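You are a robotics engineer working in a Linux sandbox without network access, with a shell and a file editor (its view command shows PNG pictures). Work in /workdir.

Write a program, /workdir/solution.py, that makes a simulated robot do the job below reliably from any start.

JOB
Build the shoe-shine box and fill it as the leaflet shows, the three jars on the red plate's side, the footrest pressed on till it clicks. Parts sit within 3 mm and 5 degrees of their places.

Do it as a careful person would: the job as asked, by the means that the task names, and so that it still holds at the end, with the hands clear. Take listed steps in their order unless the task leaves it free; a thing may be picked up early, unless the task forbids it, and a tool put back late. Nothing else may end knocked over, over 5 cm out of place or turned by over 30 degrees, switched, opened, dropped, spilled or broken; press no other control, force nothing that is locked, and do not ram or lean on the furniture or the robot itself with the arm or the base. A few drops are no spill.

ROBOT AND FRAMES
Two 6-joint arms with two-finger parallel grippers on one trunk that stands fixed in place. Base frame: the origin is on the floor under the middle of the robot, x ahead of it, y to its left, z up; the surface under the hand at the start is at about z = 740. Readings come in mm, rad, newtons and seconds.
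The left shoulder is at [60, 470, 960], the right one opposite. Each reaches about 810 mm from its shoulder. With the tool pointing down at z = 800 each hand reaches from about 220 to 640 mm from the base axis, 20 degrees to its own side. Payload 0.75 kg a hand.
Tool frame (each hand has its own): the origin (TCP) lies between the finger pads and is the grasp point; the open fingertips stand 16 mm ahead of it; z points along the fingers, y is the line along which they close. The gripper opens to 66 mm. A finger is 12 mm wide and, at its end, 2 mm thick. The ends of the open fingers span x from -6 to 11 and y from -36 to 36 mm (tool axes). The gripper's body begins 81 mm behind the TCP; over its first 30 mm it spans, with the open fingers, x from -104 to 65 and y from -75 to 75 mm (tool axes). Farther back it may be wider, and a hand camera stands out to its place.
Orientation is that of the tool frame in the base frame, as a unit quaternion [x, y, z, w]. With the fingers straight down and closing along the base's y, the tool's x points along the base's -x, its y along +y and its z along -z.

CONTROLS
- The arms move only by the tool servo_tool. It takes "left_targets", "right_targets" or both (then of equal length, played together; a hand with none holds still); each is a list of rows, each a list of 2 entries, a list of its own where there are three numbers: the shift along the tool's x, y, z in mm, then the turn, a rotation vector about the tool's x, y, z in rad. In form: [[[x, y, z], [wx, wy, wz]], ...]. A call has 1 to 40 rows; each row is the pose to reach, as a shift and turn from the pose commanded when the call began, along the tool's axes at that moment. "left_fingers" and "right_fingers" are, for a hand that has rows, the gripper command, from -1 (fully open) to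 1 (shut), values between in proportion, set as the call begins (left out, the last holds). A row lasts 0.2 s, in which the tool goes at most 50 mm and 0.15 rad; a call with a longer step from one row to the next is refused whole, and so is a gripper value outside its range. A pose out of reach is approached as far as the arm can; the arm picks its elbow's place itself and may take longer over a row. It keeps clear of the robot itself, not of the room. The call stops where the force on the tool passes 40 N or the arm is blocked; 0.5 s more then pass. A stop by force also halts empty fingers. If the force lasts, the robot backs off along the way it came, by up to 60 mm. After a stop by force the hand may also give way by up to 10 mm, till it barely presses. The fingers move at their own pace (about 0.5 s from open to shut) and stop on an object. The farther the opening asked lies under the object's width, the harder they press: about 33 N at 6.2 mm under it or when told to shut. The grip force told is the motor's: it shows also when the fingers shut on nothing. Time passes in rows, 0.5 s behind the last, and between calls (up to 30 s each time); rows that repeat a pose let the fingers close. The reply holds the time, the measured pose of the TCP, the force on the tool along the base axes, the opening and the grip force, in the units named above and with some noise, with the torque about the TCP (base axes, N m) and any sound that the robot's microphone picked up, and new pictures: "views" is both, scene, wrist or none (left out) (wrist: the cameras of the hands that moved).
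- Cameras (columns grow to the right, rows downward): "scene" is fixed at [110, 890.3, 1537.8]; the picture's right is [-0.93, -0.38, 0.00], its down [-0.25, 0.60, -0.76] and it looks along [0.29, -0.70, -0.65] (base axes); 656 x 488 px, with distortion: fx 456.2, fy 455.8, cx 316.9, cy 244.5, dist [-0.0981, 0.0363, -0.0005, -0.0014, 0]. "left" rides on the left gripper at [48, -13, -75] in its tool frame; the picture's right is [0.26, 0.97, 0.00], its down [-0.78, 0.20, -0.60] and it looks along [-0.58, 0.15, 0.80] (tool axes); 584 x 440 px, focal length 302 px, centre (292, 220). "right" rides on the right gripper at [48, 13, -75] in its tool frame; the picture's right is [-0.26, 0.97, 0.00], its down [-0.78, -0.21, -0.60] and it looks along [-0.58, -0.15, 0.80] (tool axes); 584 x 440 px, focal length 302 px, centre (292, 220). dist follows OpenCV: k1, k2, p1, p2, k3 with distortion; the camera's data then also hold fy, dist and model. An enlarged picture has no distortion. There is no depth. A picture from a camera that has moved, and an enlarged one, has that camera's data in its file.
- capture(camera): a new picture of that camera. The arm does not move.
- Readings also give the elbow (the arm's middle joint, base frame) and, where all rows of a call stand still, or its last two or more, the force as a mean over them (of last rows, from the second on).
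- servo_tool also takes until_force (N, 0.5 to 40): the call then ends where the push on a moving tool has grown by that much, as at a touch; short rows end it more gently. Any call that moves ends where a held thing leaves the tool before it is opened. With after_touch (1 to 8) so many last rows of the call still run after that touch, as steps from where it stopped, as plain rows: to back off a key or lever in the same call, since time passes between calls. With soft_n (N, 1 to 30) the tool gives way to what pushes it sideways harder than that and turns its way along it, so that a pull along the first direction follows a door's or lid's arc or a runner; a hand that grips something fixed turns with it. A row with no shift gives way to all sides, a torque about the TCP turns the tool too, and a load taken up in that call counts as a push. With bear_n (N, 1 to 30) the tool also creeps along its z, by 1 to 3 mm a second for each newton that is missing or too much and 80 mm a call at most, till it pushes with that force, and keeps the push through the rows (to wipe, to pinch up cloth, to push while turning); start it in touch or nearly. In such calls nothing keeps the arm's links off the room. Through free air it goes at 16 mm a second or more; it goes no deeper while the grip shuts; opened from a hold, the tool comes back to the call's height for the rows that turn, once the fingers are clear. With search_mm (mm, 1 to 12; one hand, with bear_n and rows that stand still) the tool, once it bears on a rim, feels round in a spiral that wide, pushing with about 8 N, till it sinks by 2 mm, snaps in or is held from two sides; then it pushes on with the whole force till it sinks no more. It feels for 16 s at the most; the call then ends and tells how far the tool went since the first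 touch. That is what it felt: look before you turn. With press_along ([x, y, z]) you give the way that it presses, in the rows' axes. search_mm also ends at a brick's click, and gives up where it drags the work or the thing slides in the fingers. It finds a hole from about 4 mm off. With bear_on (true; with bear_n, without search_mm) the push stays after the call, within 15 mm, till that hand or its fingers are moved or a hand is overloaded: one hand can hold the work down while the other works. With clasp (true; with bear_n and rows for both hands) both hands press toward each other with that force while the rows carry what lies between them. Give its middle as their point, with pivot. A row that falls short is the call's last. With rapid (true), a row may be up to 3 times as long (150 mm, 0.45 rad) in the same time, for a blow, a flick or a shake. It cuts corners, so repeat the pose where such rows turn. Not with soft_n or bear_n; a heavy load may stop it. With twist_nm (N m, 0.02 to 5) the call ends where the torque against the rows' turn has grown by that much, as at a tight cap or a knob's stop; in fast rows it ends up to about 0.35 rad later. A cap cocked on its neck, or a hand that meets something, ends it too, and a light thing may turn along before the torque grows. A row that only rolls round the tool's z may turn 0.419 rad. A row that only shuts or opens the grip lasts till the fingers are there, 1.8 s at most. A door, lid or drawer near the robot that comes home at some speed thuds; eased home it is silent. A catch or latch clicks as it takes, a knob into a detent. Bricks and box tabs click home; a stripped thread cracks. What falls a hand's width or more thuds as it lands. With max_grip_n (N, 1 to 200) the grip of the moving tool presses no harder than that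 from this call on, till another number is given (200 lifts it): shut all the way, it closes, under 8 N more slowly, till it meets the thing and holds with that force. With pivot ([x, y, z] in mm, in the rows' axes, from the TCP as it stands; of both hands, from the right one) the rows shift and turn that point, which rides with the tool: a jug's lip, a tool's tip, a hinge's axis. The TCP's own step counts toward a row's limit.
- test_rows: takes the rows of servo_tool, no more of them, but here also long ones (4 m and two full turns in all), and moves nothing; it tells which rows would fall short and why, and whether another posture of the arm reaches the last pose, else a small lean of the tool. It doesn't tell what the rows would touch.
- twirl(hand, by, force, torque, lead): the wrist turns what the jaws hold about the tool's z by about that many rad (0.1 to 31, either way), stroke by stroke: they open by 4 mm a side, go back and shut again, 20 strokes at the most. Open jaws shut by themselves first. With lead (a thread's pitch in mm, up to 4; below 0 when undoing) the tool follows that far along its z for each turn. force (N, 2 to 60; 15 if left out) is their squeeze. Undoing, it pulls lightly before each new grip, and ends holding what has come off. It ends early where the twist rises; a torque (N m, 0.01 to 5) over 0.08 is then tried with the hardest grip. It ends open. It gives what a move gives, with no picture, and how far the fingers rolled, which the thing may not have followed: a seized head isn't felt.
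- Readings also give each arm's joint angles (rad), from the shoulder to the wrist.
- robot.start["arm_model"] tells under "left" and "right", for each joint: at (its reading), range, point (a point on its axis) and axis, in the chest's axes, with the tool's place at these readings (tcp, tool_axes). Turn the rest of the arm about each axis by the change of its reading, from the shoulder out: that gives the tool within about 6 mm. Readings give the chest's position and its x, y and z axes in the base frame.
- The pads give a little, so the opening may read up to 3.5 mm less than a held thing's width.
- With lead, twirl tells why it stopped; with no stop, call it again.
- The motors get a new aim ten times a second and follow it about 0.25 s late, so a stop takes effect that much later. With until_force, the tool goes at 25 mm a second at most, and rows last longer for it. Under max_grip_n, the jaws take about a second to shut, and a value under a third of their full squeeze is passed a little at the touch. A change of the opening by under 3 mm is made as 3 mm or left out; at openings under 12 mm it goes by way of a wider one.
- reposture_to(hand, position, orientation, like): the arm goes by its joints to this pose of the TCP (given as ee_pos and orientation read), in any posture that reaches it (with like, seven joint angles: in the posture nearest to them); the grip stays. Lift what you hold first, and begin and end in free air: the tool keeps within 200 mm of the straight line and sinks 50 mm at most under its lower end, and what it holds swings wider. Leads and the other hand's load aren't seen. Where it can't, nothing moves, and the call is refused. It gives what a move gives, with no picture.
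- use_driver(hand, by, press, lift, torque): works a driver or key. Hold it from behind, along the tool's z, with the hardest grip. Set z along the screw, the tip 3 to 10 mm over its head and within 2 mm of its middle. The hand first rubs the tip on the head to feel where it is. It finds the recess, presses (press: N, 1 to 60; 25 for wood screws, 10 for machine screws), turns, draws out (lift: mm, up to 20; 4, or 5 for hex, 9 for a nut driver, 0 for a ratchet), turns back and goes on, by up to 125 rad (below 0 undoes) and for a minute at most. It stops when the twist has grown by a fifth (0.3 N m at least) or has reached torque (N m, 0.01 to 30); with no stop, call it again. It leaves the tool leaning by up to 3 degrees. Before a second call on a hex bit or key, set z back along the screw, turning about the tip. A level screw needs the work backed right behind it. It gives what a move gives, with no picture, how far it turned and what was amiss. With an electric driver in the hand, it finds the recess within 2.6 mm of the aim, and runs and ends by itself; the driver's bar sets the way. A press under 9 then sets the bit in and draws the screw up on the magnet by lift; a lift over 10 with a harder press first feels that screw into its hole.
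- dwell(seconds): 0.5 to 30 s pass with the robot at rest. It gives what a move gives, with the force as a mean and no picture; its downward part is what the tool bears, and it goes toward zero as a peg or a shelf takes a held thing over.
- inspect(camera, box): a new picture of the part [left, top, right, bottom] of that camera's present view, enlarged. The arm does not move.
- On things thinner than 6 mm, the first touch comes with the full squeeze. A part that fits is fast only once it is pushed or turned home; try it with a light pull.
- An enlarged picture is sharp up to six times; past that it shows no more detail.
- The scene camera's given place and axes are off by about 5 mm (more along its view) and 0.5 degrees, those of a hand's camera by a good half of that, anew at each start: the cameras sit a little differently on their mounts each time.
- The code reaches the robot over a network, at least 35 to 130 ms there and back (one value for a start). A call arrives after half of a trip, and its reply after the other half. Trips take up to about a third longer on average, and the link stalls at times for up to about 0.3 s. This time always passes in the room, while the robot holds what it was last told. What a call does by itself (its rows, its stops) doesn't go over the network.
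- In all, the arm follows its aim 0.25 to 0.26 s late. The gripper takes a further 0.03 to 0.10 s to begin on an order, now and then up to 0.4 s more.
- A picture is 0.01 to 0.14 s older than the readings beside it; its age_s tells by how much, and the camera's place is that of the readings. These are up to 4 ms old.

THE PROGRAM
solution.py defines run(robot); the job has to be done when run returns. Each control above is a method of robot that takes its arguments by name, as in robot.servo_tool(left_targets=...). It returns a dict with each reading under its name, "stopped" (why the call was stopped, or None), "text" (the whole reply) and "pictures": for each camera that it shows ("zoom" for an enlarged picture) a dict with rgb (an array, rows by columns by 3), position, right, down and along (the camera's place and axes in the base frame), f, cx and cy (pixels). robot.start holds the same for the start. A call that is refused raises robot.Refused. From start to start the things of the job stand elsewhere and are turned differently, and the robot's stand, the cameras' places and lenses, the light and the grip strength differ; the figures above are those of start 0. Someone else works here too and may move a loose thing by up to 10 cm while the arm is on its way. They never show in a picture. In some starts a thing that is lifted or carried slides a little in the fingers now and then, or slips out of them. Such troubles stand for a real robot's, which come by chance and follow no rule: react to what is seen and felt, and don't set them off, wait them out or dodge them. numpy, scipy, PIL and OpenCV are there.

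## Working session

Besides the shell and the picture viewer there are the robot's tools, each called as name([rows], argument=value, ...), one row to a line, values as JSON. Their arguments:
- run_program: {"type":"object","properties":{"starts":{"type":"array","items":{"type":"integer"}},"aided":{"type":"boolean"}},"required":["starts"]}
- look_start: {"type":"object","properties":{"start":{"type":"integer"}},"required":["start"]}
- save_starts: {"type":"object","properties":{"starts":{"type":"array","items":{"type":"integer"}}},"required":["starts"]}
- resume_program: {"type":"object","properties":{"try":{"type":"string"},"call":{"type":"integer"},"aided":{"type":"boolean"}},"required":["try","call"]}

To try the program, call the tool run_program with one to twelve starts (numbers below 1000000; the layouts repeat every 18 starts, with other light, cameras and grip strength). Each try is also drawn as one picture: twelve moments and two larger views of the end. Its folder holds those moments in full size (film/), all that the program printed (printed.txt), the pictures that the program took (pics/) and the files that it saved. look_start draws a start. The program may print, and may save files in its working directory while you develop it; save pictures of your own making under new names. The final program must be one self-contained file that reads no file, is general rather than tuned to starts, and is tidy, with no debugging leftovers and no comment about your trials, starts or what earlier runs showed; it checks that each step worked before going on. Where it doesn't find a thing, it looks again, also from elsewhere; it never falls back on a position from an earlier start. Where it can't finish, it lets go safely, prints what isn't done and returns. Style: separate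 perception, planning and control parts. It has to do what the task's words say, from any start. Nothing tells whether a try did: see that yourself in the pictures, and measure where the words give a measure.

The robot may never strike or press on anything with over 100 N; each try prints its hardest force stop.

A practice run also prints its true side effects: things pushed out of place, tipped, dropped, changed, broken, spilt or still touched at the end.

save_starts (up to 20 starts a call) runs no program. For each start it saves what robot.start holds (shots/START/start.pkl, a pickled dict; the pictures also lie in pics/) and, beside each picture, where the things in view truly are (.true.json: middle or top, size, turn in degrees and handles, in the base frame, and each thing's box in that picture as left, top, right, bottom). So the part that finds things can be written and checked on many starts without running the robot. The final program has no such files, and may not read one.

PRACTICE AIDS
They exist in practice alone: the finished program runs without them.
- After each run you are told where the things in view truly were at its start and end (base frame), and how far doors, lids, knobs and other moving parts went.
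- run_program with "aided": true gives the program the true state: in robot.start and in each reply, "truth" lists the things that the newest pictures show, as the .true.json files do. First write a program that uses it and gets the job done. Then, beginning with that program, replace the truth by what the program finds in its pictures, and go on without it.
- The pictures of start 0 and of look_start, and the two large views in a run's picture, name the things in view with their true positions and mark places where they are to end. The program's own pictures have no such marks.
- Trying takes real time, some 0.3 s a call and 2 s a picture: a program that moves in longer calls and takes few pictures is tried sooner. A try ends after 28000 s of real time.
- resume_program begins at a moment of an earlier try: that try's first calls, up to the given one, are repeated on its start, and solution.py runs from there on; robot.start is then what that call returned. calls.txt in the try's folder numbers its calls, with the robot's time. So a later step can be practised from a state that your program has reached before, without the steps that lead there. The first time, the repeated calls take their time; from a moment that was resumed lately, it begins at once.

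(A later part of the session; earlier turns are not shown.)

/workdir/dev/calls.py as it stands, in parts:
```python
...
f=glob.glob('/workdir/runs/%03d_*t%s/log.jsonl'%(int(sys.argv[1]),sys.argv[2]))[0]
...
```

View /workdir/dev/v/a.png

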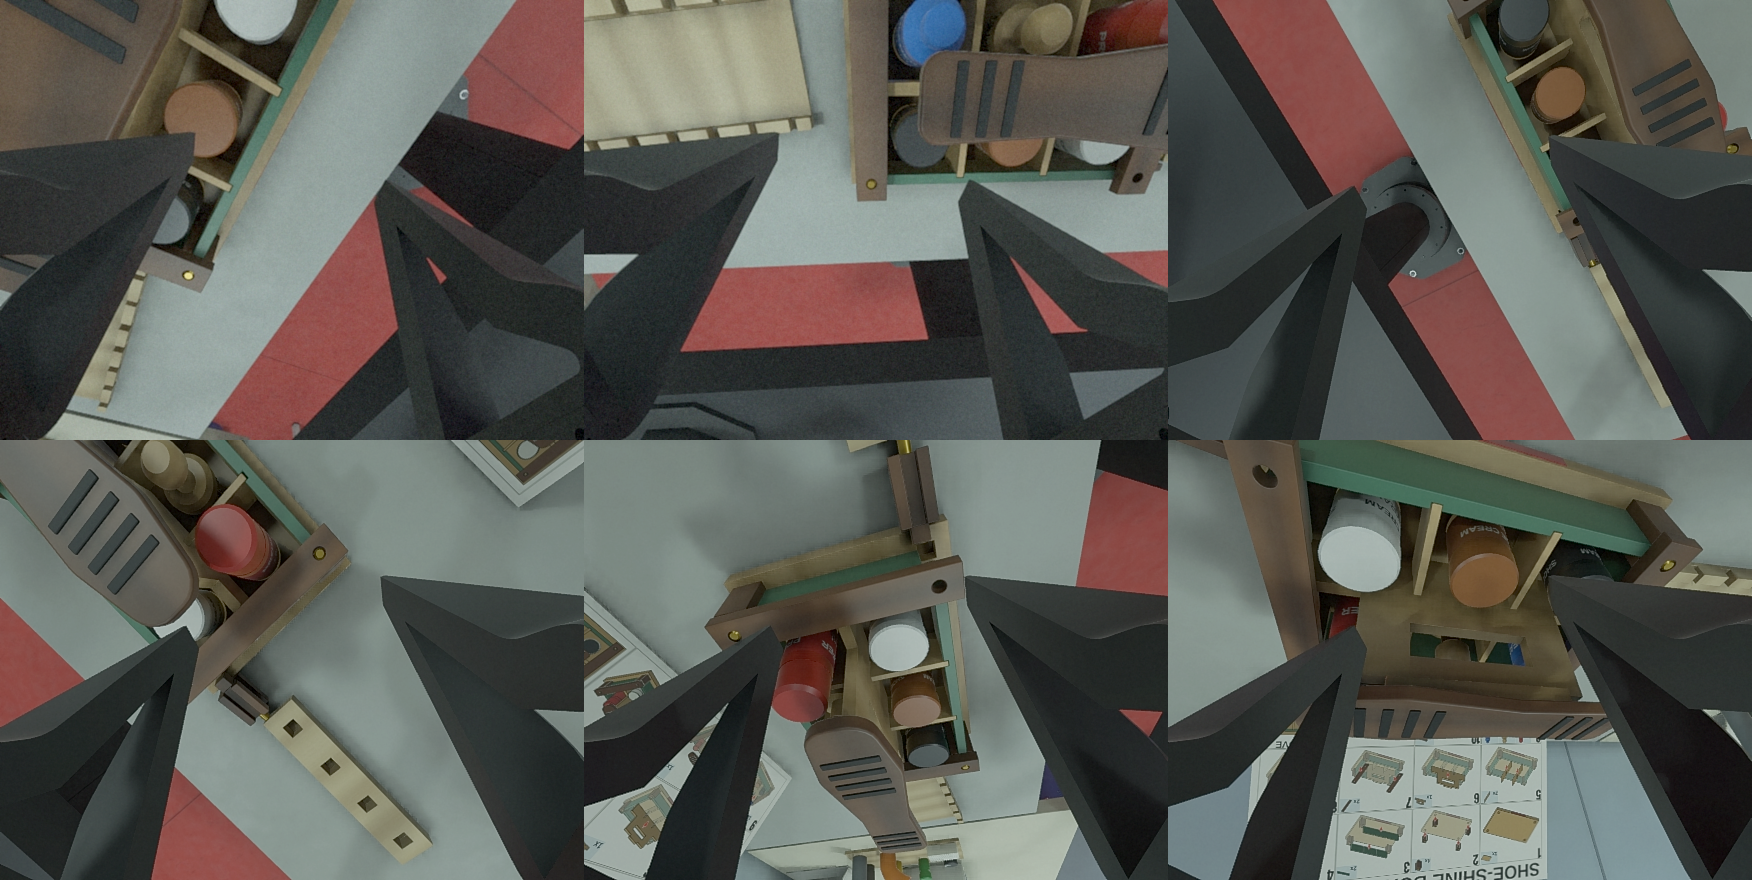

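```bash
cd /workdir && sed -n 61,104p runs/038_start127/say.txt | cut -c1-200; sed -n 62,80p dev/rec.py; awk '{n=$1; gsub(/[^0-9]/,"",n); if (n+0>=405 && n+0<=545) print}' runs/038_start127/see.txt | grep -i post | cut -c1-170 | head -80
```

```text
[397] pick long panel left [-92.     0.    33.     0.     3.01   0.  ]
[409] place
[422]    hover 2 [-0.5  0.4 -0.5 -0.5 -0.4 -0.8] aside [-2.  0. -2.  0.] lean [-0.2  0.3  0.2  0.1]
[423]    at [-1.7  0.3 50.5 -1.8  0.8 42. ]
[424] long panel [-3.4 -2.5 51.1 -3.6 -2.2 41.3] [ 3.2 -1.4  2.7] hand [ -84.2   -2.7   44.5   -0.3 -172.    -4.6]
[425]    hover 0 [-0.  -0.2 -0.4 -0.1 -0.6 -1.8] aside [1.4 0.  1.4 0. ] lean [-0.2  0.3  0.2  0.1]
[426]    at [ 1.4 -0.3 42.1  1.2 -1.7 32.8]
[427] long panel [ 1.1 -4.1 42.3  0.9 -5.4 33. ] [ 1.2 -1.3  2. ] hand [ -84.    -6.4   44.1   -0.8 -171.6  -11.8]
[430]    at [ 5.2 -1.1 34.7  5.2 -0.7 38.6]
[431] long panel [-5.9 -3.  31.8 -5.9 -5.  33. ] [-7.5  0.9 19.4] hand [ -74.9   -9.6   46.5   -0.9 -170.3  -19.1]
[434]    at [ 3.7 -3.2 28.2  3.6 -3.7 31.1]
[435] long panel [ 6.7 -2.7 30.3  6.7 -3.9 33.4] [-5.6  2.2 18.5] hand [ -78.    -9.5   45.1   -0.6 -170.3  -19.2]
[439]    hover 3 [ 0.1 -2.9 -0.1  0.  -3.9 -1.7] aside [-0.  0. -0.  0.] lean [-0.2  0.3  0.2  0.1]
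[442]    at [ 6.4 -4.9 29.5  6.4 -8.9 32.1]
[443] long panel [10.1 -9.9 31.  10.  -9.6 34.7] [-2.8 -5.  10.1] hand [ -79.8  -11.2   43.    -1.2 -170.1  -22.7]
[443] SETBACK the long panel does not go in
[444] place
[460]    hover 0 [ 0.4 -0.6  0.2  0.4 -0.3  0.4] aside [-2.  0. -2.  0.] lean [-0.4  0.1  0.   0. ]
[461]    at [-2.2 -0.1 50.4 -2.3 -0.3 43.1]
[462] long panel [-2.1  0.1 50.4 -2.2 -0.2 43.2] [ 1.7 -2.6  2.6] hand [ -85.6  -11.4   43.4   -1.6 -169.9  -22. ]
[466]    hover 3 [-0.2 -0.4 -0.4 -0.2 -1.1 -0.9] aside [1.4 0.  1.4 0. ] lean [-0.4  0.1  0.   0. ]
[469]    at [ 4.7  2.7 43.8  4.7  0.8 40. ]
[470] long panel [ 3.5  1.9 45.4  2.4  4.6 23.7] [-1.8 -1.1  7.9] hand [ -83.   -11.6   50.4   -2.2 -165.3  -21.3]
[471]    hover 0 [-0.3 -0.  -0.4 -0.4  0.  -2.1] aside [1.4 0.  1.4 0. ] lean [-0.4  0.1  0.   0. ]
[474]    at [ 4.   2.5 44.5  3.9  0.2 39.8]
[475] long panel [ 3.2  2.1 46.6  2.5  3.4 28.6] [-1.4 -0.7  8.1] hand [ -80.7  -11.6   55.    -2.7 -161.9  -20.7]
[475] SETBACK the long panel has slid in the fingers
[476] stage
[497] pick long panel left [ 0.    0.   33.    3.14  0.    0.  ]
[511] place
[524]    hover 3 [ 0.1 -0.6 -0.8  0.1  0.  -0.6] aside [-2.  0. -2.  0.] lean [ 0.1 -0.1  0.   0. ]
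[526]    at [-1.8 -0.8 49.4 -1.9 -0.3 40.2]
[527] long panel [-1.9 -0.9 49.5 -2.1 -0.4 40.5] [-10.1   9.7  -0.9] hand [  1.1   0.   32.9 179.8   0.1  -0.5]
[529]    hover 1 [0.5 0.4 1.1 0.5 0.5 1. ] aside [1.4 0.  1.4 0. ] lean [ 0.1 -0.1  0.   0. ]
[530]    at [ 1.6  0.5 42.   1.5  0.1 34.5]
[531] long panel [ 1.6  0.4 42.2  1.5 -0.2 34.4] [ 2.9 -2.6  1.7] hand [  1.1   0.1  32.8 179.9   0.2  -0.4]
[532]    at [ 0.3  0.4 27.2  0.3 -0.1 25.7]
[533] long panel [ 0.3  0.2 26.7  0.3 -0.3 25.1] [ 10.2 -10.7  -4. ] hand [  1.1   0.1  33.2 179.9   0.2  -0.4]
[535]    at [-0.5 -0.4 12.4 -0.5 -0.1 11.8]
[536] long panel [-0.9 -0.3 12.3 -0.9  0.1 11.8] [ 0.6 -0.2  2.3] hand [  0.8   0.   33.2 179.9   0.1  -0.4]
[537]    at [-0.9 -0.4  0.1 -0.9  0.2 -0.2]
[538] long panel [-0.8 -0.4  0.2 -0.8 -0.1 -0.4] [-0.3  1.4  5.3] hand [  0.9   0.   33.2 180.    0.2  -0.3]
[542] left True 0.7 mm 0.2 deg
[542] CHECKPOINT long panel[-0.2 -0.1  0.  -0.   0.   0. ] cpu 232 t=1079
    try: m = _see(self, body, picture, slack, starts, least)
    finally: Match.__init__ = _M
    g = m or max(got, key=lambda g: g.support); d = untwist(inverse(T0) @ g.T)
    if hasattr(g,"fits") and g.count:
        with open('see.txt', 'a') as f: print('[%d]' % REC.n, body.kind.name, 'NO' if not m else 'OK' if m is got[0] else 'MOVED', '/'.join('%.2f' % x.support for x in got[:2] + [g][:len(got) > 2]), 'n %d s %.1f' % (g.count, g.strain), d[:3].round(1), (d[3:] / RAD).round(1), 'sd', sd[:3].round(1), (sd[3:] / RAD).round(1), file=f)
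        with open('edges.pkl', 'ab') as f: pickle.dump((REC.n, body.kind.name, m is not None, np.vstack([np.c_[e.pixels, e.along] for e in g.edges]).astype(np.float32), g.fits.astype(np.float32)), f)
    return m
Scene.see = _logged_see
[414] corner post OK 0.81 n 93 s 1.0 [-0.1  0.1  0. ] [ 0.  -0.  -0.3] sd [0.2 0.2 0.2] [0.7 0.7 0.7]
[414] corner post OK 0.81 n 70 s 1.0 [-0.   0.1 -0.1] [ 0.4  0.  -0. ] sd [0.2 0.2 0.2] [0.7 0.7 0.7]
[417] corner post OK 0.80 n 77 s 1.7 [-0.1 -0.1  0. ] [-0. -0.  0.] sd [0.1 0.1 0.2] [0.1 0.2 0.2]
[417] corner post OK 0.83 n 62 s 1.0 [-0.  -0.  -0.1] [-0.1  0.1 -0. ] sd [0.2 0.1 0.2] [0.2 0.2 0.2]
[419] corner post OK 0.92 n 81 s 0.9 [ 0.  -0.  -0.1] [-0.  -0.1 -0. ] sd [0.2 0.1 0.2] [0.1 0.2 0.2]
[419] corner post OK 0.76 n 50 s 1.1 [-0.1 -0.   0.2] [-0.1  0.  -0. ] sd [0.2 0.2 0.2] [0.2 0.2 0.1]
[424] corner post OK 0.88 n 80 s 1.1 [ 0.1 -0.1  0. ] [-0. -0.  0.] sd [0.2 0.1 0.1] [0.1 0.2 0.2]
[424] corner post OK 0.77 n 51 s 0.8 [-0.1 -0.1  0. ] [-0.  0. -0.] sd [0.1 0.2 0.1] [0.2 0.2 0.1]
[427] corner post OK 0.46/0.82 n 82 s 1.3 [-0.1  0.1 -0. ] [-0.  -0.1 -0. ] sd [0.2 0.1 0.1] [0.1 0.2 0.2]
[427] corner post MOVED 0.32/0.78 n 44 s 1.5 [ 0.   0.2 -0.1] [ 2.5  0.3 -0.3] sd [0.1 0.2 0.1] [0.2 0.1 0.1]
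[431] corner post MOVED 0.25/0.71 n 42 s 3.4 [-0.1  0.1  0.4] [-2.7  2.4  2.3] sd [0.3 0.1 0.1] [0.1 0.2 0.2]
[431] corner post OK 0.56/0.65 n 40 s 1.3 [-0.2 -0.  -0.1] [0.  0.3 0.2] sd [0.3 0.4 0.3] [0.4 0.3 0.5]
[435] corner post OK 0.51/0.50 n 44 s 1.3 [-0.1 -0.   0. ] [-0.   0.6  0.2] sd [0.4 0.2 0.2] [0.2 0.6 0.8]
[435] corner post NO 0.18/0.30 n 39 s 1.6 [ 0.3 -0.1 -0.1] [-0.7  0.3 -1. ] sd [0.2 0.3 0.3] [0.4 0.3 0.4]
[443] corner post MOVED 0.17/0.60 n 62 s 1.8 [-0.1 -0.1 -0.5] [ 4.  -0.6 -1.9] sd [0.5 0.2 0.3] [0.2 0.5 0.6]
[443] corner post NO 0.07/0.17 n 29 s 2.0 [ 0.  -0.2 -0.2] [-0.2 -1.7 -1.5] sd [0.3 0.5 0.3] [0.4 0.3 0.4]
[448] corner post OK 0.81 n 72 s 1.2 [-0.3  0.2  0.1] [ 0.1  0.1 -0.1] sd [0.3 0.3 0.4] [1.6 1.6 1.5]
[448] corner post NO 0.00/0.00 n 51 s 0.1 [ 0. -0.  0.] [-0.   0.2  0.1] sd [0.3 0.3 0.4] [1.6 1.6 1.5]
[451] corner post OK 0.79 n 69 s 1.3 [-0.1  0.1 -0. ] [-0.   0.   0.1] sd [0.3 0.2 0.3] [0.2 0.4 0.4]
[451] corner post NO 0.00/0.00 n 39 s 0.0 [-0.  0. -0.] [-0. -0.  0.] sd [0.3 0.3 0.4] [1.6 1.6 1.5]
[453] corner post OK 0.88 n 48 s 0.7 [ 0.1 -0.  -0. ] [ 0.1  0.  -0.1] sd [0.3 0.2 0.3] [0.2 0.3 0.3]
[453] corner post NO 0.05/0.05 n 80 s 1.3 [0.1 0.  0.2] [-2.6 -0.1  1.2] sd [0.3 0.4 0.4] [1.6 1.6 1.5]
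[455] corner post OK 0.60/0.60 n 96 s 0.4 [-0. -0. -0.] [-0.  -0.1  0. ] sd [0.3 0.1 0.2] [0.1 0.2 0.3]
[455] corner post NO 0.02/0.02 n 96 s 1.6 [-0.   0.2  0.4] [-1.5 -0.5  0.7] sd [0.3 0.4 0.4] [1.6 1.6 1.5]
[457] corner post OK 0.81 n 53 s 0.5 [-0.   0.  -0.1] [-0. -0. -0.] sd [0.3 0.1 0.2] [0.1 0.2 0.2]
[457] corner post NO 0.04/0.03 n 86 s 1.0 [0.  0.1 0.2] [ 0.2 -0.6  0.9] sd [0.3 0.4 0.4] [1.6 1.6 1.5]
[459] corner post OK 0.85 n 43 s 0.3 [-0. -0.  0.] [ 0.  0. -0.] sd [0.3 0.1 0.2] [0.1 0.2 0.2]
[459] corner post NO 0.02/0.02 n 65 s 1.5 [ 0.  -0.2 -0.2] [ 2.8 -0.9  1.2] sd [0.3 0.4 0.4] [1.6 1.6 1.5]
[462] corner post OK 0.83 n 44 s 0.7 [-0.1  0.1 -0. ] [ 0. -0. -0.] sd [0.2 0.1 0.1] [0.1 0.2 0.2]
[462] corner post NO 0.02/0.02 n 68 s 0.9 [ 0.1 -0.   0. ] [ 0.8  1.7 -0.8] sd [0.3 0.3 0.4] [1.6 1.6 1.5]
[470] corner post MOVED 0.55/0.79 n 48 s 2.2 [ 0.2 -0.1  0.2] [-2.8  0.8  0.8] sd [0.2 0.1 0.1] [0.1 0.2 0.2]
[470] corner post NO 0.04/0.04 n 60 s 0.9 [ 0.  -0.1 -0. ] [1.  0.7 1.4] sd [0.3 0.3 0.4] [1.6 1.6 1.5]
[475] corner post OK 0.74 n 49 s 1.9 [-0.1  0.   0. ] [-0.2  0.5  0. ] sd [0.3 0.2 0.3] [0.3 0.5 0.5]
[475] corner post NO 0.05/0.05 n 59 s 0.6 [ 0.2 -0.   0. ] [-0.7  0.8  0.5] sd [0.3 0.3 0.4] [1.6 1.6 1.5]
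[515] corner post OK 0.84/0.85 n 58 s 4.0 [ 0.  -0.3 -0. ] [ 2.3 -0.5 -1.1] sd [0.4 0.2 0.3] [0.7 0.8 0.7]
[515] corner post NO 0.00/0.07 n 81 s 3.5 [-0.3 -0.1 -0.2] [ 0.7 -7.6  0.5] sd [0.3 0.4 0.4] [1.6 1.6 1.5]
[518] corner post OK 0.91 n 48 s 0.5 [-0.  0. -0.] [ 0.  -0.2 -0.1] sd [0.3 0.1 0.2] [0.2 0.5 0.5]
[518] corner post NO 0.04/0.07 n 75 s 3.4 [-0.2 -0.  -0. ] [-1.  -7.5  0.9] sd [0.3 0.3 0.4] [1.6 1.6 1.5]
[520] corner post OK 0.87 n 105 s 1.5 [-0.1 -0.1 -0.1] [ 0.1 -0.2  0.4] sd [0.4 0.2 0.2] [0.2 0.4 0.4]
[520] corner post NO 0.13/0.11 n 57 s 1.3 [-0.1 -0.   0.3] [-1.3 -0.4 -0.7] sd [0.3 0.4 0.4] [1.6 1.6 1.5]
[527] corner post OK 0.88 n 96 s 2.0 [ 0.  -0.2  0.1] [ 0.  -0.1  0.3] sd [0.3 0.1 0.1] [0.1 0.3 0.3]
[527] corner post NO 0.11/0.09 n 54 s 1.0 [-0.1 -0.1  0. ] [-0.3 -1.4 -0.3] sd [0.3 0.3 0.4] [1.6 1.6 1.5]
[531] corner post OK 0.79 n 87 s 2.7 [-0.1  0.1  0. ] [ 0.  -0.1  0.2] sd [0.3 0.1 0.1] [0.1 0.3 0.2]
[531] corner post NO 0.06/0.07 n 55 s 0.8 [ 0.  -0.  -0.1] [0.8 1.4 0.5] sd [0.3 0.3 0.4] [1.6 1.6 1.5]
[533] corner post OK 0.89 n 85 s 1.2 [ 0.  -0.1  0. ] [ 0.  -0.   0.2] sd [0.3 0.1 0.1] [0.1 0.2 0.2]
[533] corner post NO 0.04/0.03 n 53 s 1.4 [-0.1 -0.1  0.1] [ 1.6 -1.3  0.3] sd [0.3 0.3 0.4] [1.6 1.6 1.5]
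[536] corner post OK 0.86 n 80 s 0.9 [-0.  0. -0.] [ 0. -0.  0.] sd [0.2 0.1 0.1] [0.1 0.2 0.2]
[536] corner post NO 0.03/0.03 n 60 s 0.5 [-0.   0.   0.1] [ 0.2 -1.1  0. ] sd [0.3 0.3 0.4] [1.6 1.6 1.5]
[538] corner post OK 0.87 n 80 s 0.7 [-0.  0. -0.] [ 0. -0. -0.] sd [0.2 0.1 0.1] [0.1 0.2 0.2]
[538] corner post NO 0.04/0.04 n 70 s 0.8 [ 0.   0.1 -0.1] [-0.3 -0.8 -1.3] sd [0.3 0.3 0.4] [1.6 1.6 1.5]
[542] corner post OK 0.80 n 98 s 1.1 [-0.1  0.  -0.1] [-0. -0. -0.] sd [0.2 0.1 0.1] [0.1 0.2 0.2]
[542] corner post NO 0.04/0.04 n 71 s 0.4 [-0.   0.   0.1] [-0.  -0.5 -0.2] sd [0.3 0.3 0.4] [1.6 1.6 1.5]
```

```bash
cd /workdir && awk '{n=$1; gsub(/[^0-9]/,"",n); if (n+0>=398 && n+0<=445) print}' runs/038_start127/see.txt | grep -v -i post | cut -c1-170; ls runs/038_start127 | grep -E "^p04[0-4]"; python3 - <<'EOF'
import cv2,numpy as np,glob
d='runs/038_start127/'
ims=[cv2.imread(glob.glob(d+'p%04d_*'%n)[0]) for n in (417,419,424,427,431,443)]
ims=[cv2.resize((255*(i/255.)**.7).astype(np.uint8),(584,440)) for i in ims]
cv2.imwrite('dev/v/a.png',np.vstack([np.hstack(ims[:3]),np.hstack(ims[3:])]))
EOF
```

```text
[401] long panel OK 0.77 n 104 s 1.5 [ 0.6 -0.2  0.7] [-0.  -0.1 -0.1] sd [0.7 0.5 0.6] [0.1 0.1 0.1]
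[403] long panel OK 0.70 n 119 s 1.8 [ 0.4 -0.2  0.5] [-0.1 -0.1  0. ] sd [0.4 0.3 0.4] [0.1 0.1 0.1]
[406] long panel OK 0.65 n 126 s 0.8 [-0.1 -0.1  0.1] [-0.  0. -0.] sd [0.4 0.2 0.3] [0.1 0.1 0.1]
[409] long panel OK 0.71 n 94 s 0.8 [ 0.2 -0.2 -0.1] [ 0.  -0.3 -0. ] sd [1.1 4.2 2.5] [1.5 1.5 2.5]
[411] box floor OK 0.68 n 149 s 1.6 [-0.2 -0.5 -0. ] [-0.   0.1  0.1] sd [0.6 0.6 0.6] [0.1 0.1 0.1]
[411] long panel OK 0.65 n 95 s 1.4 [-0.   0.1  0.1] [0.1 0.1 0. ] sd [0.2 0.1 0.1] [0.1 0.1 0. ]
[414] box floor OK 0.78 n 347 s 2.0 [ 0.3 -0.1  0.3] [-0.   0.1  0. ] sd [0.7 0.6 0.7] [0.1 0.1 0.1]
[414] long panel OK 0.77 n 94 s 2.0 [-0.  -0.  -0.2] [0.  0.1 0. ] sd [0.2 0.2 0.2] [0.1 0.1 0.1]
[417] box floor OK 0.78 n 326 s 3.5 [-0.2 -0.1  0.1] [0. 0. 0.] sd [0.1 0.1 0.1] [0. 0. 0.]
[417] long panel OK 0.82 n 120 s 1.5 [-0.1  0.2  0.1] [0.2 0.  0.1] sd [1.  0.3 4. ] [0.2 2.5 0.1]
[419] box floor OK 0.86 n 272 s 1.8 [ 0.1 -0.2 -0.4] [ 0.  -0.1  0. ] sd [0.5 0.8 0.7] [0.1 0.1 0.1]
[419] long panel OK 0.61/0.62 n 144 s 3.6 [-0.2  0.1 -0.4] [-0.3  0.1  0.1] sd [0.2 0.1 0.2] [0.1 0.1 0.1]
[424] box floor OK 0.84 n 280 s 1.2 [ 0.  -0.1  0.1] [-0.  0.  0.] sd [0.2 0.1 0.1] [0. 0. 0.]
[424] long panel MOVED 0.59/0.75 n 150 s 2.5 [-1.8 -2.9 -0.1] [-3.2  0.3 -0.1] sd [1.  0.3 4. ] [0.1 2.5 0.1]
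[427] box floor OK 0.66 n 272 s 2.9 [0.  0.2 0. ] [ 0.  0. -0.] sd [0.2 0.1 0.1] [0. 0. 0.]
[427] long panel MOVED 0.45/0.74 n 162 s 3.4 [-0.3 -3.7  0.1] [-4.8  0.   0. ] sd [2.5 0.4 4. ] [0.2 2.5 0.2]
[431] box floor MOVED 0.55/0.68 n 236 s 1.3 [ 2.   0.4 -0.1] [-0.1  0.   0.3] sd [0.2 0.1 0.1] [0. 0. 0.]
[431] long panel MOVED 0.42/0.68 n 160 s 3.7 [-8.7 -2.8 -4.1] [-4.9  0.7 -0.3] sd [2.3 0.7 4. ] [0.2 2.5 0.4]
[435] box floor OK 0.65 n 243 s 2.9 [-0.2 -0.2 -0.2] [-0. -0. -0.] sd [0.2 0.1 0.1] [0. 0. 0.]
[435] long panel OK 0.63/0.60 n 92 s 4.6 [ 2.9 -0.1  2.1] [-0.  -0.  -0.2] sd [2.5 0.8 3.6] [0.2 2.4 0.6]
[443] box floor MOVED 0.37/0.53 n 197 s 1.8 [-0.8  0.9  0.1] [ 0.   0.1 -0.8] sd [0.2 0.1 0.1] [0. 0. 0.]
[443] long panel MOVED 0.41/0.68 n 183 s 1.9 [ 1.4 -2.3  1.8] [-2.3 -0.2  0.2] sd [1.8 0.9 3.7] [0.2 2.4 0.6]
p0401_left.png
p0403_left.png
p0406_left.png
p0409_left.png
p0411_left.png
p0414_zoom.png
p0417_zoom.png
p0419_zoom.png
p0424_zoom.png
p0427_zoom.png
p0431_zoom.png
p0435_zoom.png
p0443_zoom.png
p0446_left.png
p0448_zoom.png
```

View /workdir/dev/v/a.png

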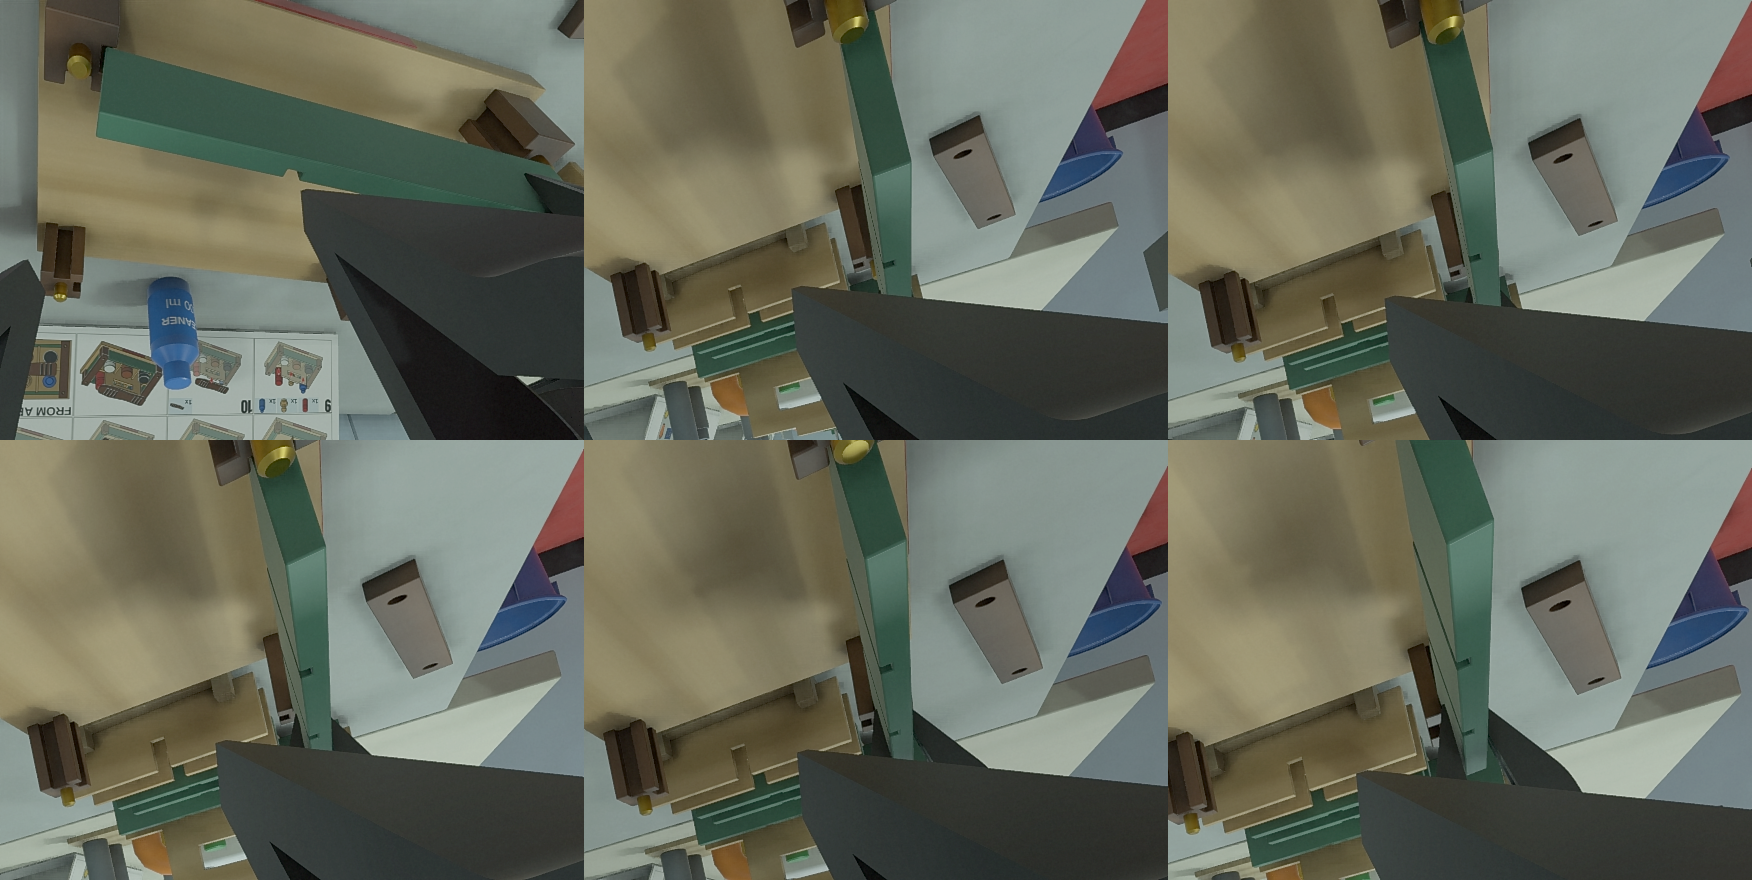

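```bash
cd /workdir && grep -v -E "hover|   at |^\[[0-9]+\] (corner|long|short|divider|handle|rail) " runs/038_start124/say.txt | cut -c1-240 | head -64
```

```text
[25] calibrate left True 0 0.83
[48] calibrate right False 0 0.80
[48] missing {}
[51] CHECKPOINT surveyed t=98
[51] floor move [-38.11  22.  ] 1
[64]   ! servo_tool stopped in row 8 (left hand): the held thing left the tool; the commanded pose is now the measured one {}
[65] SETBACK the rail is not where it was
[84] searched {} [('rail', array([306.55, 113.53, 739.77,  -0.01,  -0.01,   1.93]))]
[84] floor move [-38.11  22.  ] 1
[116] SETBACK the box floor is not where it was
[135] searched {} [('rail', array([269.76, 134.49, 739.93,  -0.  ,  -0.  ,   1.93]))]
[135] floor move [0. 0.] 0
[135] pick corner post right [ 0.    0.   24.    3.14  0.    0.  ]
[148] place
[173] left True 1.1 mm 0.4 deg
[173] CHECKPOINT corner post[-0.1 -0.1  0.1  0.1  0.1 -0.3] cpu 378 t=405
[173] pick corner post right [ 0.    0.   24.    3.03  0.    0.81]
[188] place
[214] left True 0.4 mm 0.2 deg
[214] CHECKPOINT corner post[-0.1 -0.  -0.  -0.1  0.2  0. ] cpu 383 t=475
[214] pick corner post right [ 0.    0.   24.    3.14  0.    0.  ]
[226] stage
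[239] pick corner post left [ 0.    0.   24.    0.    3.14  0.  ]
[250] place
[271] left True 1.3 mm 0.3 deg
[271] CHECKPOINT corner post[-0.1  0.1  0.1  0.   0.1  0.2] cpu 409 t=598
[271] pick corner post right [-0.   -8.   24.65 -1.21  1.21  1.21]
[283] stage
[298] pick corner post left [  0.   -10.24  45.74  -1.76  -1.76  -0.73]
[310] place
[355] left True 1.9 mm 0.3 deg
[355] CHECKPOINT corner post[-0.2 -0.1  0.  -0.1  0.1  0.2] cpu 433 t=750
[355] pick long panel left [-92.     0.    33.     0.     3.01   0.  ]
[367] place
[368]   ! servo_tool None {'heard': 'thud, thud'}
[369] SETBACK the long panel has slid in the fingers
[370] stage
[374] SETBACK the box floor is not where it was
[384] searched {} [('rail', array([269.71, 134.38, 739.95,  -0.  ,  -0.  ,   1.93]))]
[384] stage
[397] pick long panel left [-22.     0.    33.     0.     3.14   0.  ]
[409] place
[438] left True 0.9 mm 0.4 deg
[438] CHECKPOINT long panel[ 0.   0.1 -0.  -0.2  0.   0. ] cpu 479 t=931
[438] pick long panel left [-106.      0.     33.      0.      3.01    0.  ]
[441] SETBACK the long panel is not where it was
[495] searched {} [('rail', array([223.33, 530.26, 824.24,  -0.91,  -0.49,  -0.89]))]
[495] pick long panel left [92.    0.   33.   -3.11 -0.    0.41]
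[499] SETBACK the long panel is not where it was
[508] searched {} [('long panel', array([471.85, 436.26, 745.43,  -0.  ,   0.  ,  -0.18]))]
[508] pick long panel left [92.    0.   33.   -0.   -2.88 -0.  ]
[519] place
[548] left True 0.9 mm 0.1 deg
[548] CHECKPOINT long panel[ 0.2  0.1 -0.1 -0.1 -0.  -0. ] cpu 575 t=1173
[548] pick short panel left [-18.     0.    33.     0.     3.14   0.  ]
[559] place
[592] left True 1.5 mm 0.6 deg
[592] CHECKPOINT short panel[-0.  -0.4 -0.  -0.2 -0.   0.1] cpu 581 t=1243
[592] pick short panel left [-18.     0.    33.     0.     3.14   0.  ]
[603] stage
[617] pick short panel right [18.    0.   33.    3.14  0.    0.  ]
[631] place
[659] left True 1.5 mm 0.2 deg
[659] CHECKPOINT short panel[-0.1 -0.2 -0.2 -0.1 -0.   0. ] cpu 597 t=1367
```

View /workdir/runs/038_start124/film.png

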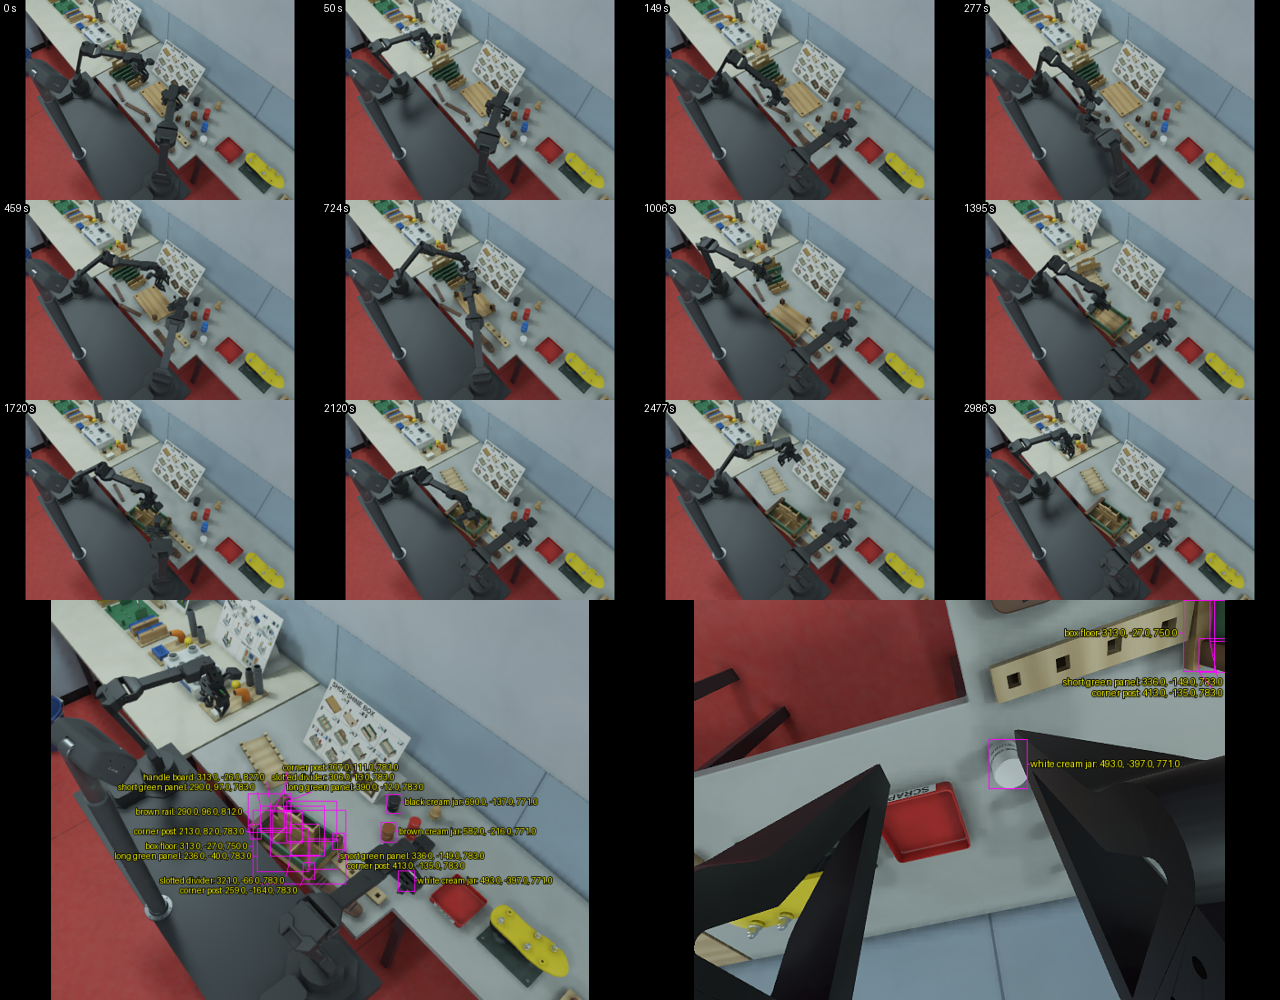

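```bash
cd /workdir && cat dev/calls.py | head -30; python3 dev/calls.py 38 124 360 375 2>&1 | cut -c1-260; awk '{n=$1; gsub(/[^0-9]/,"",n); if (n+0>=356 && n+0<=384) print}' runs/038_start124/see.txt | cut -c1-170 | head -30; python3 - <<'EOF'
import cv2,numpy as np,glob
d='runs/038_start124/'
fs=[f for f in sorted(glob.glob(d+'p0*')) if 362<=int(f.split('/')[-1][1:5])<=380][:6]; print(fs)
ims=[cv2.imread(f) for f in fs]
ims=[cv2.resize((255*(i/255.)**.7).astype(np.uint8),(584,440)) for i in ims]
cv2.imwrite('dev/v/a.png',np.vstack([np.hstack(ims[:3]),np.hstack(ims[3:])]))
EOF
```

```text
import json,glob,sys,numpy as np
np.set_printoptions(suppress=True,precision=2,linewidth=200)
f=glob.glob('/workdir/runs/%03d_*t%s/log.jsonl'%(int(sys.argv[1]),sys.argv[2]))[0]
for l in open(f):
    x=json.loads(l); r=x['r']
    if int(sys.argv[3])<=x['n']<=int(sys.argv[4]):
        s='left' if 'left_targets' in x['kw'] or 'left' in x['kw'].values() else 'right'
        if x['call'] in('capture','inspect'): print(x['n'],x['call'],s); continue
        print(x['n'],x['call'][:5],s[0],len(x['kw'].get(s+'_targets',[])),x['kw'].get(s+'_fingers',''),np.round(r[s+'_ee_pos'],1),np.delete(r[s+'_joint angles'],2),'gap',r[s+'_finger_gap'],'F',np.round(r[s+'_ft_force']),r.get('heard') or '',(r.get('stopped') or '')[:70])
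360 servo l 4  [360.  444.3 823.5] [ 0.09  0.08  2.37 -0.    0.55  0.1 ] gap 22.9 F [ 1. -1.  4.]  
361 capture left
362 servo l 6  [361.1 445.1 814.9] [ 0.09  0.12  2.37 -0.01  0.52  0.11] gap 22.9 F [-6.  1.  3.]  
363 servo l 14  [366.3 445.6 779.4] [ 0.08  0.24  2.37 -0.01  0.4   0.11] gap 22.9 F [-6.  1.  4.]  
364 capture left
365 servo l 3 1.0 [366.7 445.9 779.4] [ 0.08  0.24  2.37 -0.02  0.39  0.11] gap 9.1 F [-5.  1.  2.]  
366 servo l 8  [365.7 445.4 818. ] [ 0.08  0.12  2.35 -0.    0.55  0.1 ] gap 9.1 F [ 0.  1. -8.]  
367 capture left
368 servo l 16  [377.  168.  863.4] [ 0.71  0.36  1.76  0.14  0.92 -0.97] gap 12.2 F [-3.  7.  0.] thud, thud 
369 capture left
370 servo l 9  [372.3 163.3 916.6] [ 0.73  0.29  1.68  0.12  1.08 -0.95] gap 9.1 F [ 1. -1. -6.]  
371 servo l 20  [316.  240.7 837.5] [ 0.99  0.13  2.39 -1.06  0.53  1.77] gap 9.1 F [-4.  4.  4.]  
372 capture left
373 servo r 19  [310.6 115.  944.7] [ 1.1   0.73  0.93  0.27  1.01 -0.55] gap 65.8 F [ -6. -12.  -1.]  
374 inspect right
375 servo l 10  [314.7 237.8 890.7] [ 0.99 -0.03  2.34 -0.8   0.65  1.46] gap 9.1 F [ 1. -2. -8.]  
[359] long panel OK 0.82 n 107 s 1.2 [ 0.3 -0.4  0. ] [-0. -0. -0.] sd [0.7 0.4 0.5] [0.1 0.1 0.1]
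[361] long panel OK 0.80 n 120 s 0.8 [ 0. -0.  0.] [-0. -0.  0.] sd [0.4 0.2 0.3] [0.1 0.1 0.1]
[364] long panel OK 0.75 n 132 s 1.1 [ 0.2 -0.2  0.1] [ 0. -0. -0.] sd [0.4 0.2 0.3] [0.1 0.1 0.1]
[367] long panel OK 0.78 n 78 s 0.9 [ 0.3  0.4 -0.1] [ 0.   0.2 -0.2] sd [1.1 4.2 2.5] [1.5 1.5 2.5]
[369] box floor NO 0.02/0.04 n 178 s 0.8 [-2.1  0.8 -0.1] [ 0.   0.  -1.3] sd [0.5 0.6 0.5] [0.1 0.1 0.1]
[369] long panel MOVED 0.08/0.21/0.47 n 81 s 5.4 [-20.2   7.5 -48.1] [-2.5 25.5  7.7] sd [0.2 0.1 0.2] [0.1 0.1 0.1]
[372] box floor NO 0.03/0.09 n 97 s 2.3 [-5.8  4.3 -0. ] [-0.  -0.  -3.5] sd [0.7 0.5 0.6] [0.1 0.1 0.1]
[372] long panel MOVED 0.05/0.68/0.68 n 69 s 5.4 [-0.9 -0.8 -9.6] [ 3.7  3.9 -3.8] sd [0.3 0.5 0.6] [0.1 0.3 0.3]
[374] box floor NO 0.03/0.06 n 228 s 0.8 [-3.8 -0.6  0.1] [ 0.   0.  -0.5] sd [0.6 0.7 0.7] [0.1 0.1 0.1]
[374] long panel MOVED 0.56/0.75 n 133 s 2.2 [-2.  -4.4  5.1] [ 0.6 -2.6 -2.1] sd [0.8 0.9 1. ] [0.2 0.2 0.2]
[384] box floor OK 0.80 n 169 s 1.9 [15.  -2.5 -0.1] [-0.   0.   5.5] sd [12.  12.   0.5] [0.1 0.1 4. ]
[384] box floor OK 0.82 n 304 s 1.3 [ 0.7 -0.  -0.2] [-0.  -0.2 -0. ] sd [0.8 0.8 0.5] [0.1 0.1 0.1]
[384] box floor OK 0.87 n 97 s 2.6 [ 0.8  0.  -0. ] [-0.   0.1 -0.3] sd [0.7 0.7 0.5] [0.1 0.1 0.1]
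[384] box floor OK 0.86 n 89 s 2.0 [ 0.4 -1.3 -0.3] [-0.1 -0.1  0.1] sd [0.6 0.7 0.5] [0.1 0.1 0.1]
[384] long panel NO 0.09/0.14 n 51 s 1.4 [ 5.9 -4.3 -0.2] [-0.   0.1 -3.4] sd [0.7 0.4 0.6] [0.1 0.1 0.1]
[384] divider NO 0.30/0.44 n 85 s 3.2 [ -2.9 -12.   -0.2] [  0.3  -0.7 -11.8] sd [0.5 0.4 0.5] [0.1 0.1 0.1]
[384] divider MOVED 0.24/0.76 n 65 s 3.9 [-18.3  -8.8  -0.3] [  0.3  -0.  -10.9] sd [0.5 0.4 0.4] [0.1 0.1 0.1]
[384] divider OK 0.70 n 79 s 1.5 [-0.3 -1.   0.1] [ 0.2 -0.1  0.3] sd [0.5 1.2 0.6] [0.5 0.5 1.2]
[384] rail OK 0.95 n 38 s 0.7 [0.  0.2 0.1] [ 0. -0.  0.] sd [0.3 0.5 0.4] [0.1 0.1 0.1]
[384] black jar OK 0.79 n 29 s 0.8 [0.2 0.3 0.2] [ 0.  -0.   0.1] sd [0.4 0.5 0.5] [0.1 0.1 7.3]
[384] corner post OK 0.92 n 77 s 0.5 [ 0.  0. -0.] [-0.1 -0.1 -0.2] sd [0.3 0.2 0.3] [0.4 0.5 0.6]
[384] corner post OK 0.84 n 71 s 1.3 [0.2 0.  0. ] [ 0.2  0.  -0. ] sd [0.2 0.2 0.3] [0.2 0.2 0.3]
[384] corner post OK 0.87 n 69 s 0.5 [-0.  -0.1 -0.1] [-0. -0.  0.] sd [0.2 0.2 0.2] [0.2 0.2 0.2]
[384] corner post OK 0.87 n 50 s 0.6 [-0.  -0.1  0. ] [-0.  0.  0.] sd [0.1 0.2 0.2] [0.2 0.1 0.2]
[384] corner post OK 0.83 n 87 s 1.1 [ 0.  -0.2  0. ] [-0.1  0.   0.2] sd [0.2 0.2 0.3] [0.8 0.8 0.8]
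[384] corner post OK 0.84 n 89 s 1.5 [-0.3 -0.1  0.1] [-0.4  0.2 -0.2] sd [0.2 0.2 0.3] [0.8 0.8 0.8]
[384] corner post OK 0.74 n 54 s 1.4 [ 0.  -0.1  0.1] [-0.1  0.1  0.2] sd [0.2 0.2 0.2] [0.3 0.2 0.4]
[384] rail NO 0.04/0.08 n 26 s 1.1 [ 1.3 -4.8 -0. ] [-0. -0.  4.] sd [0.4 0.3 0.3] [0.5 0.1 0.1]
['runs/038_start124/p0364_left.png', 'runs/038_start124/p0367_left.png', 'runs/038_start124/p0369_left.png', 'runs/038_start124/p0372_left.png', 'runs/038_start124/p0374_zoom.png', 'runs/038_start124/p0378_right.png']
```

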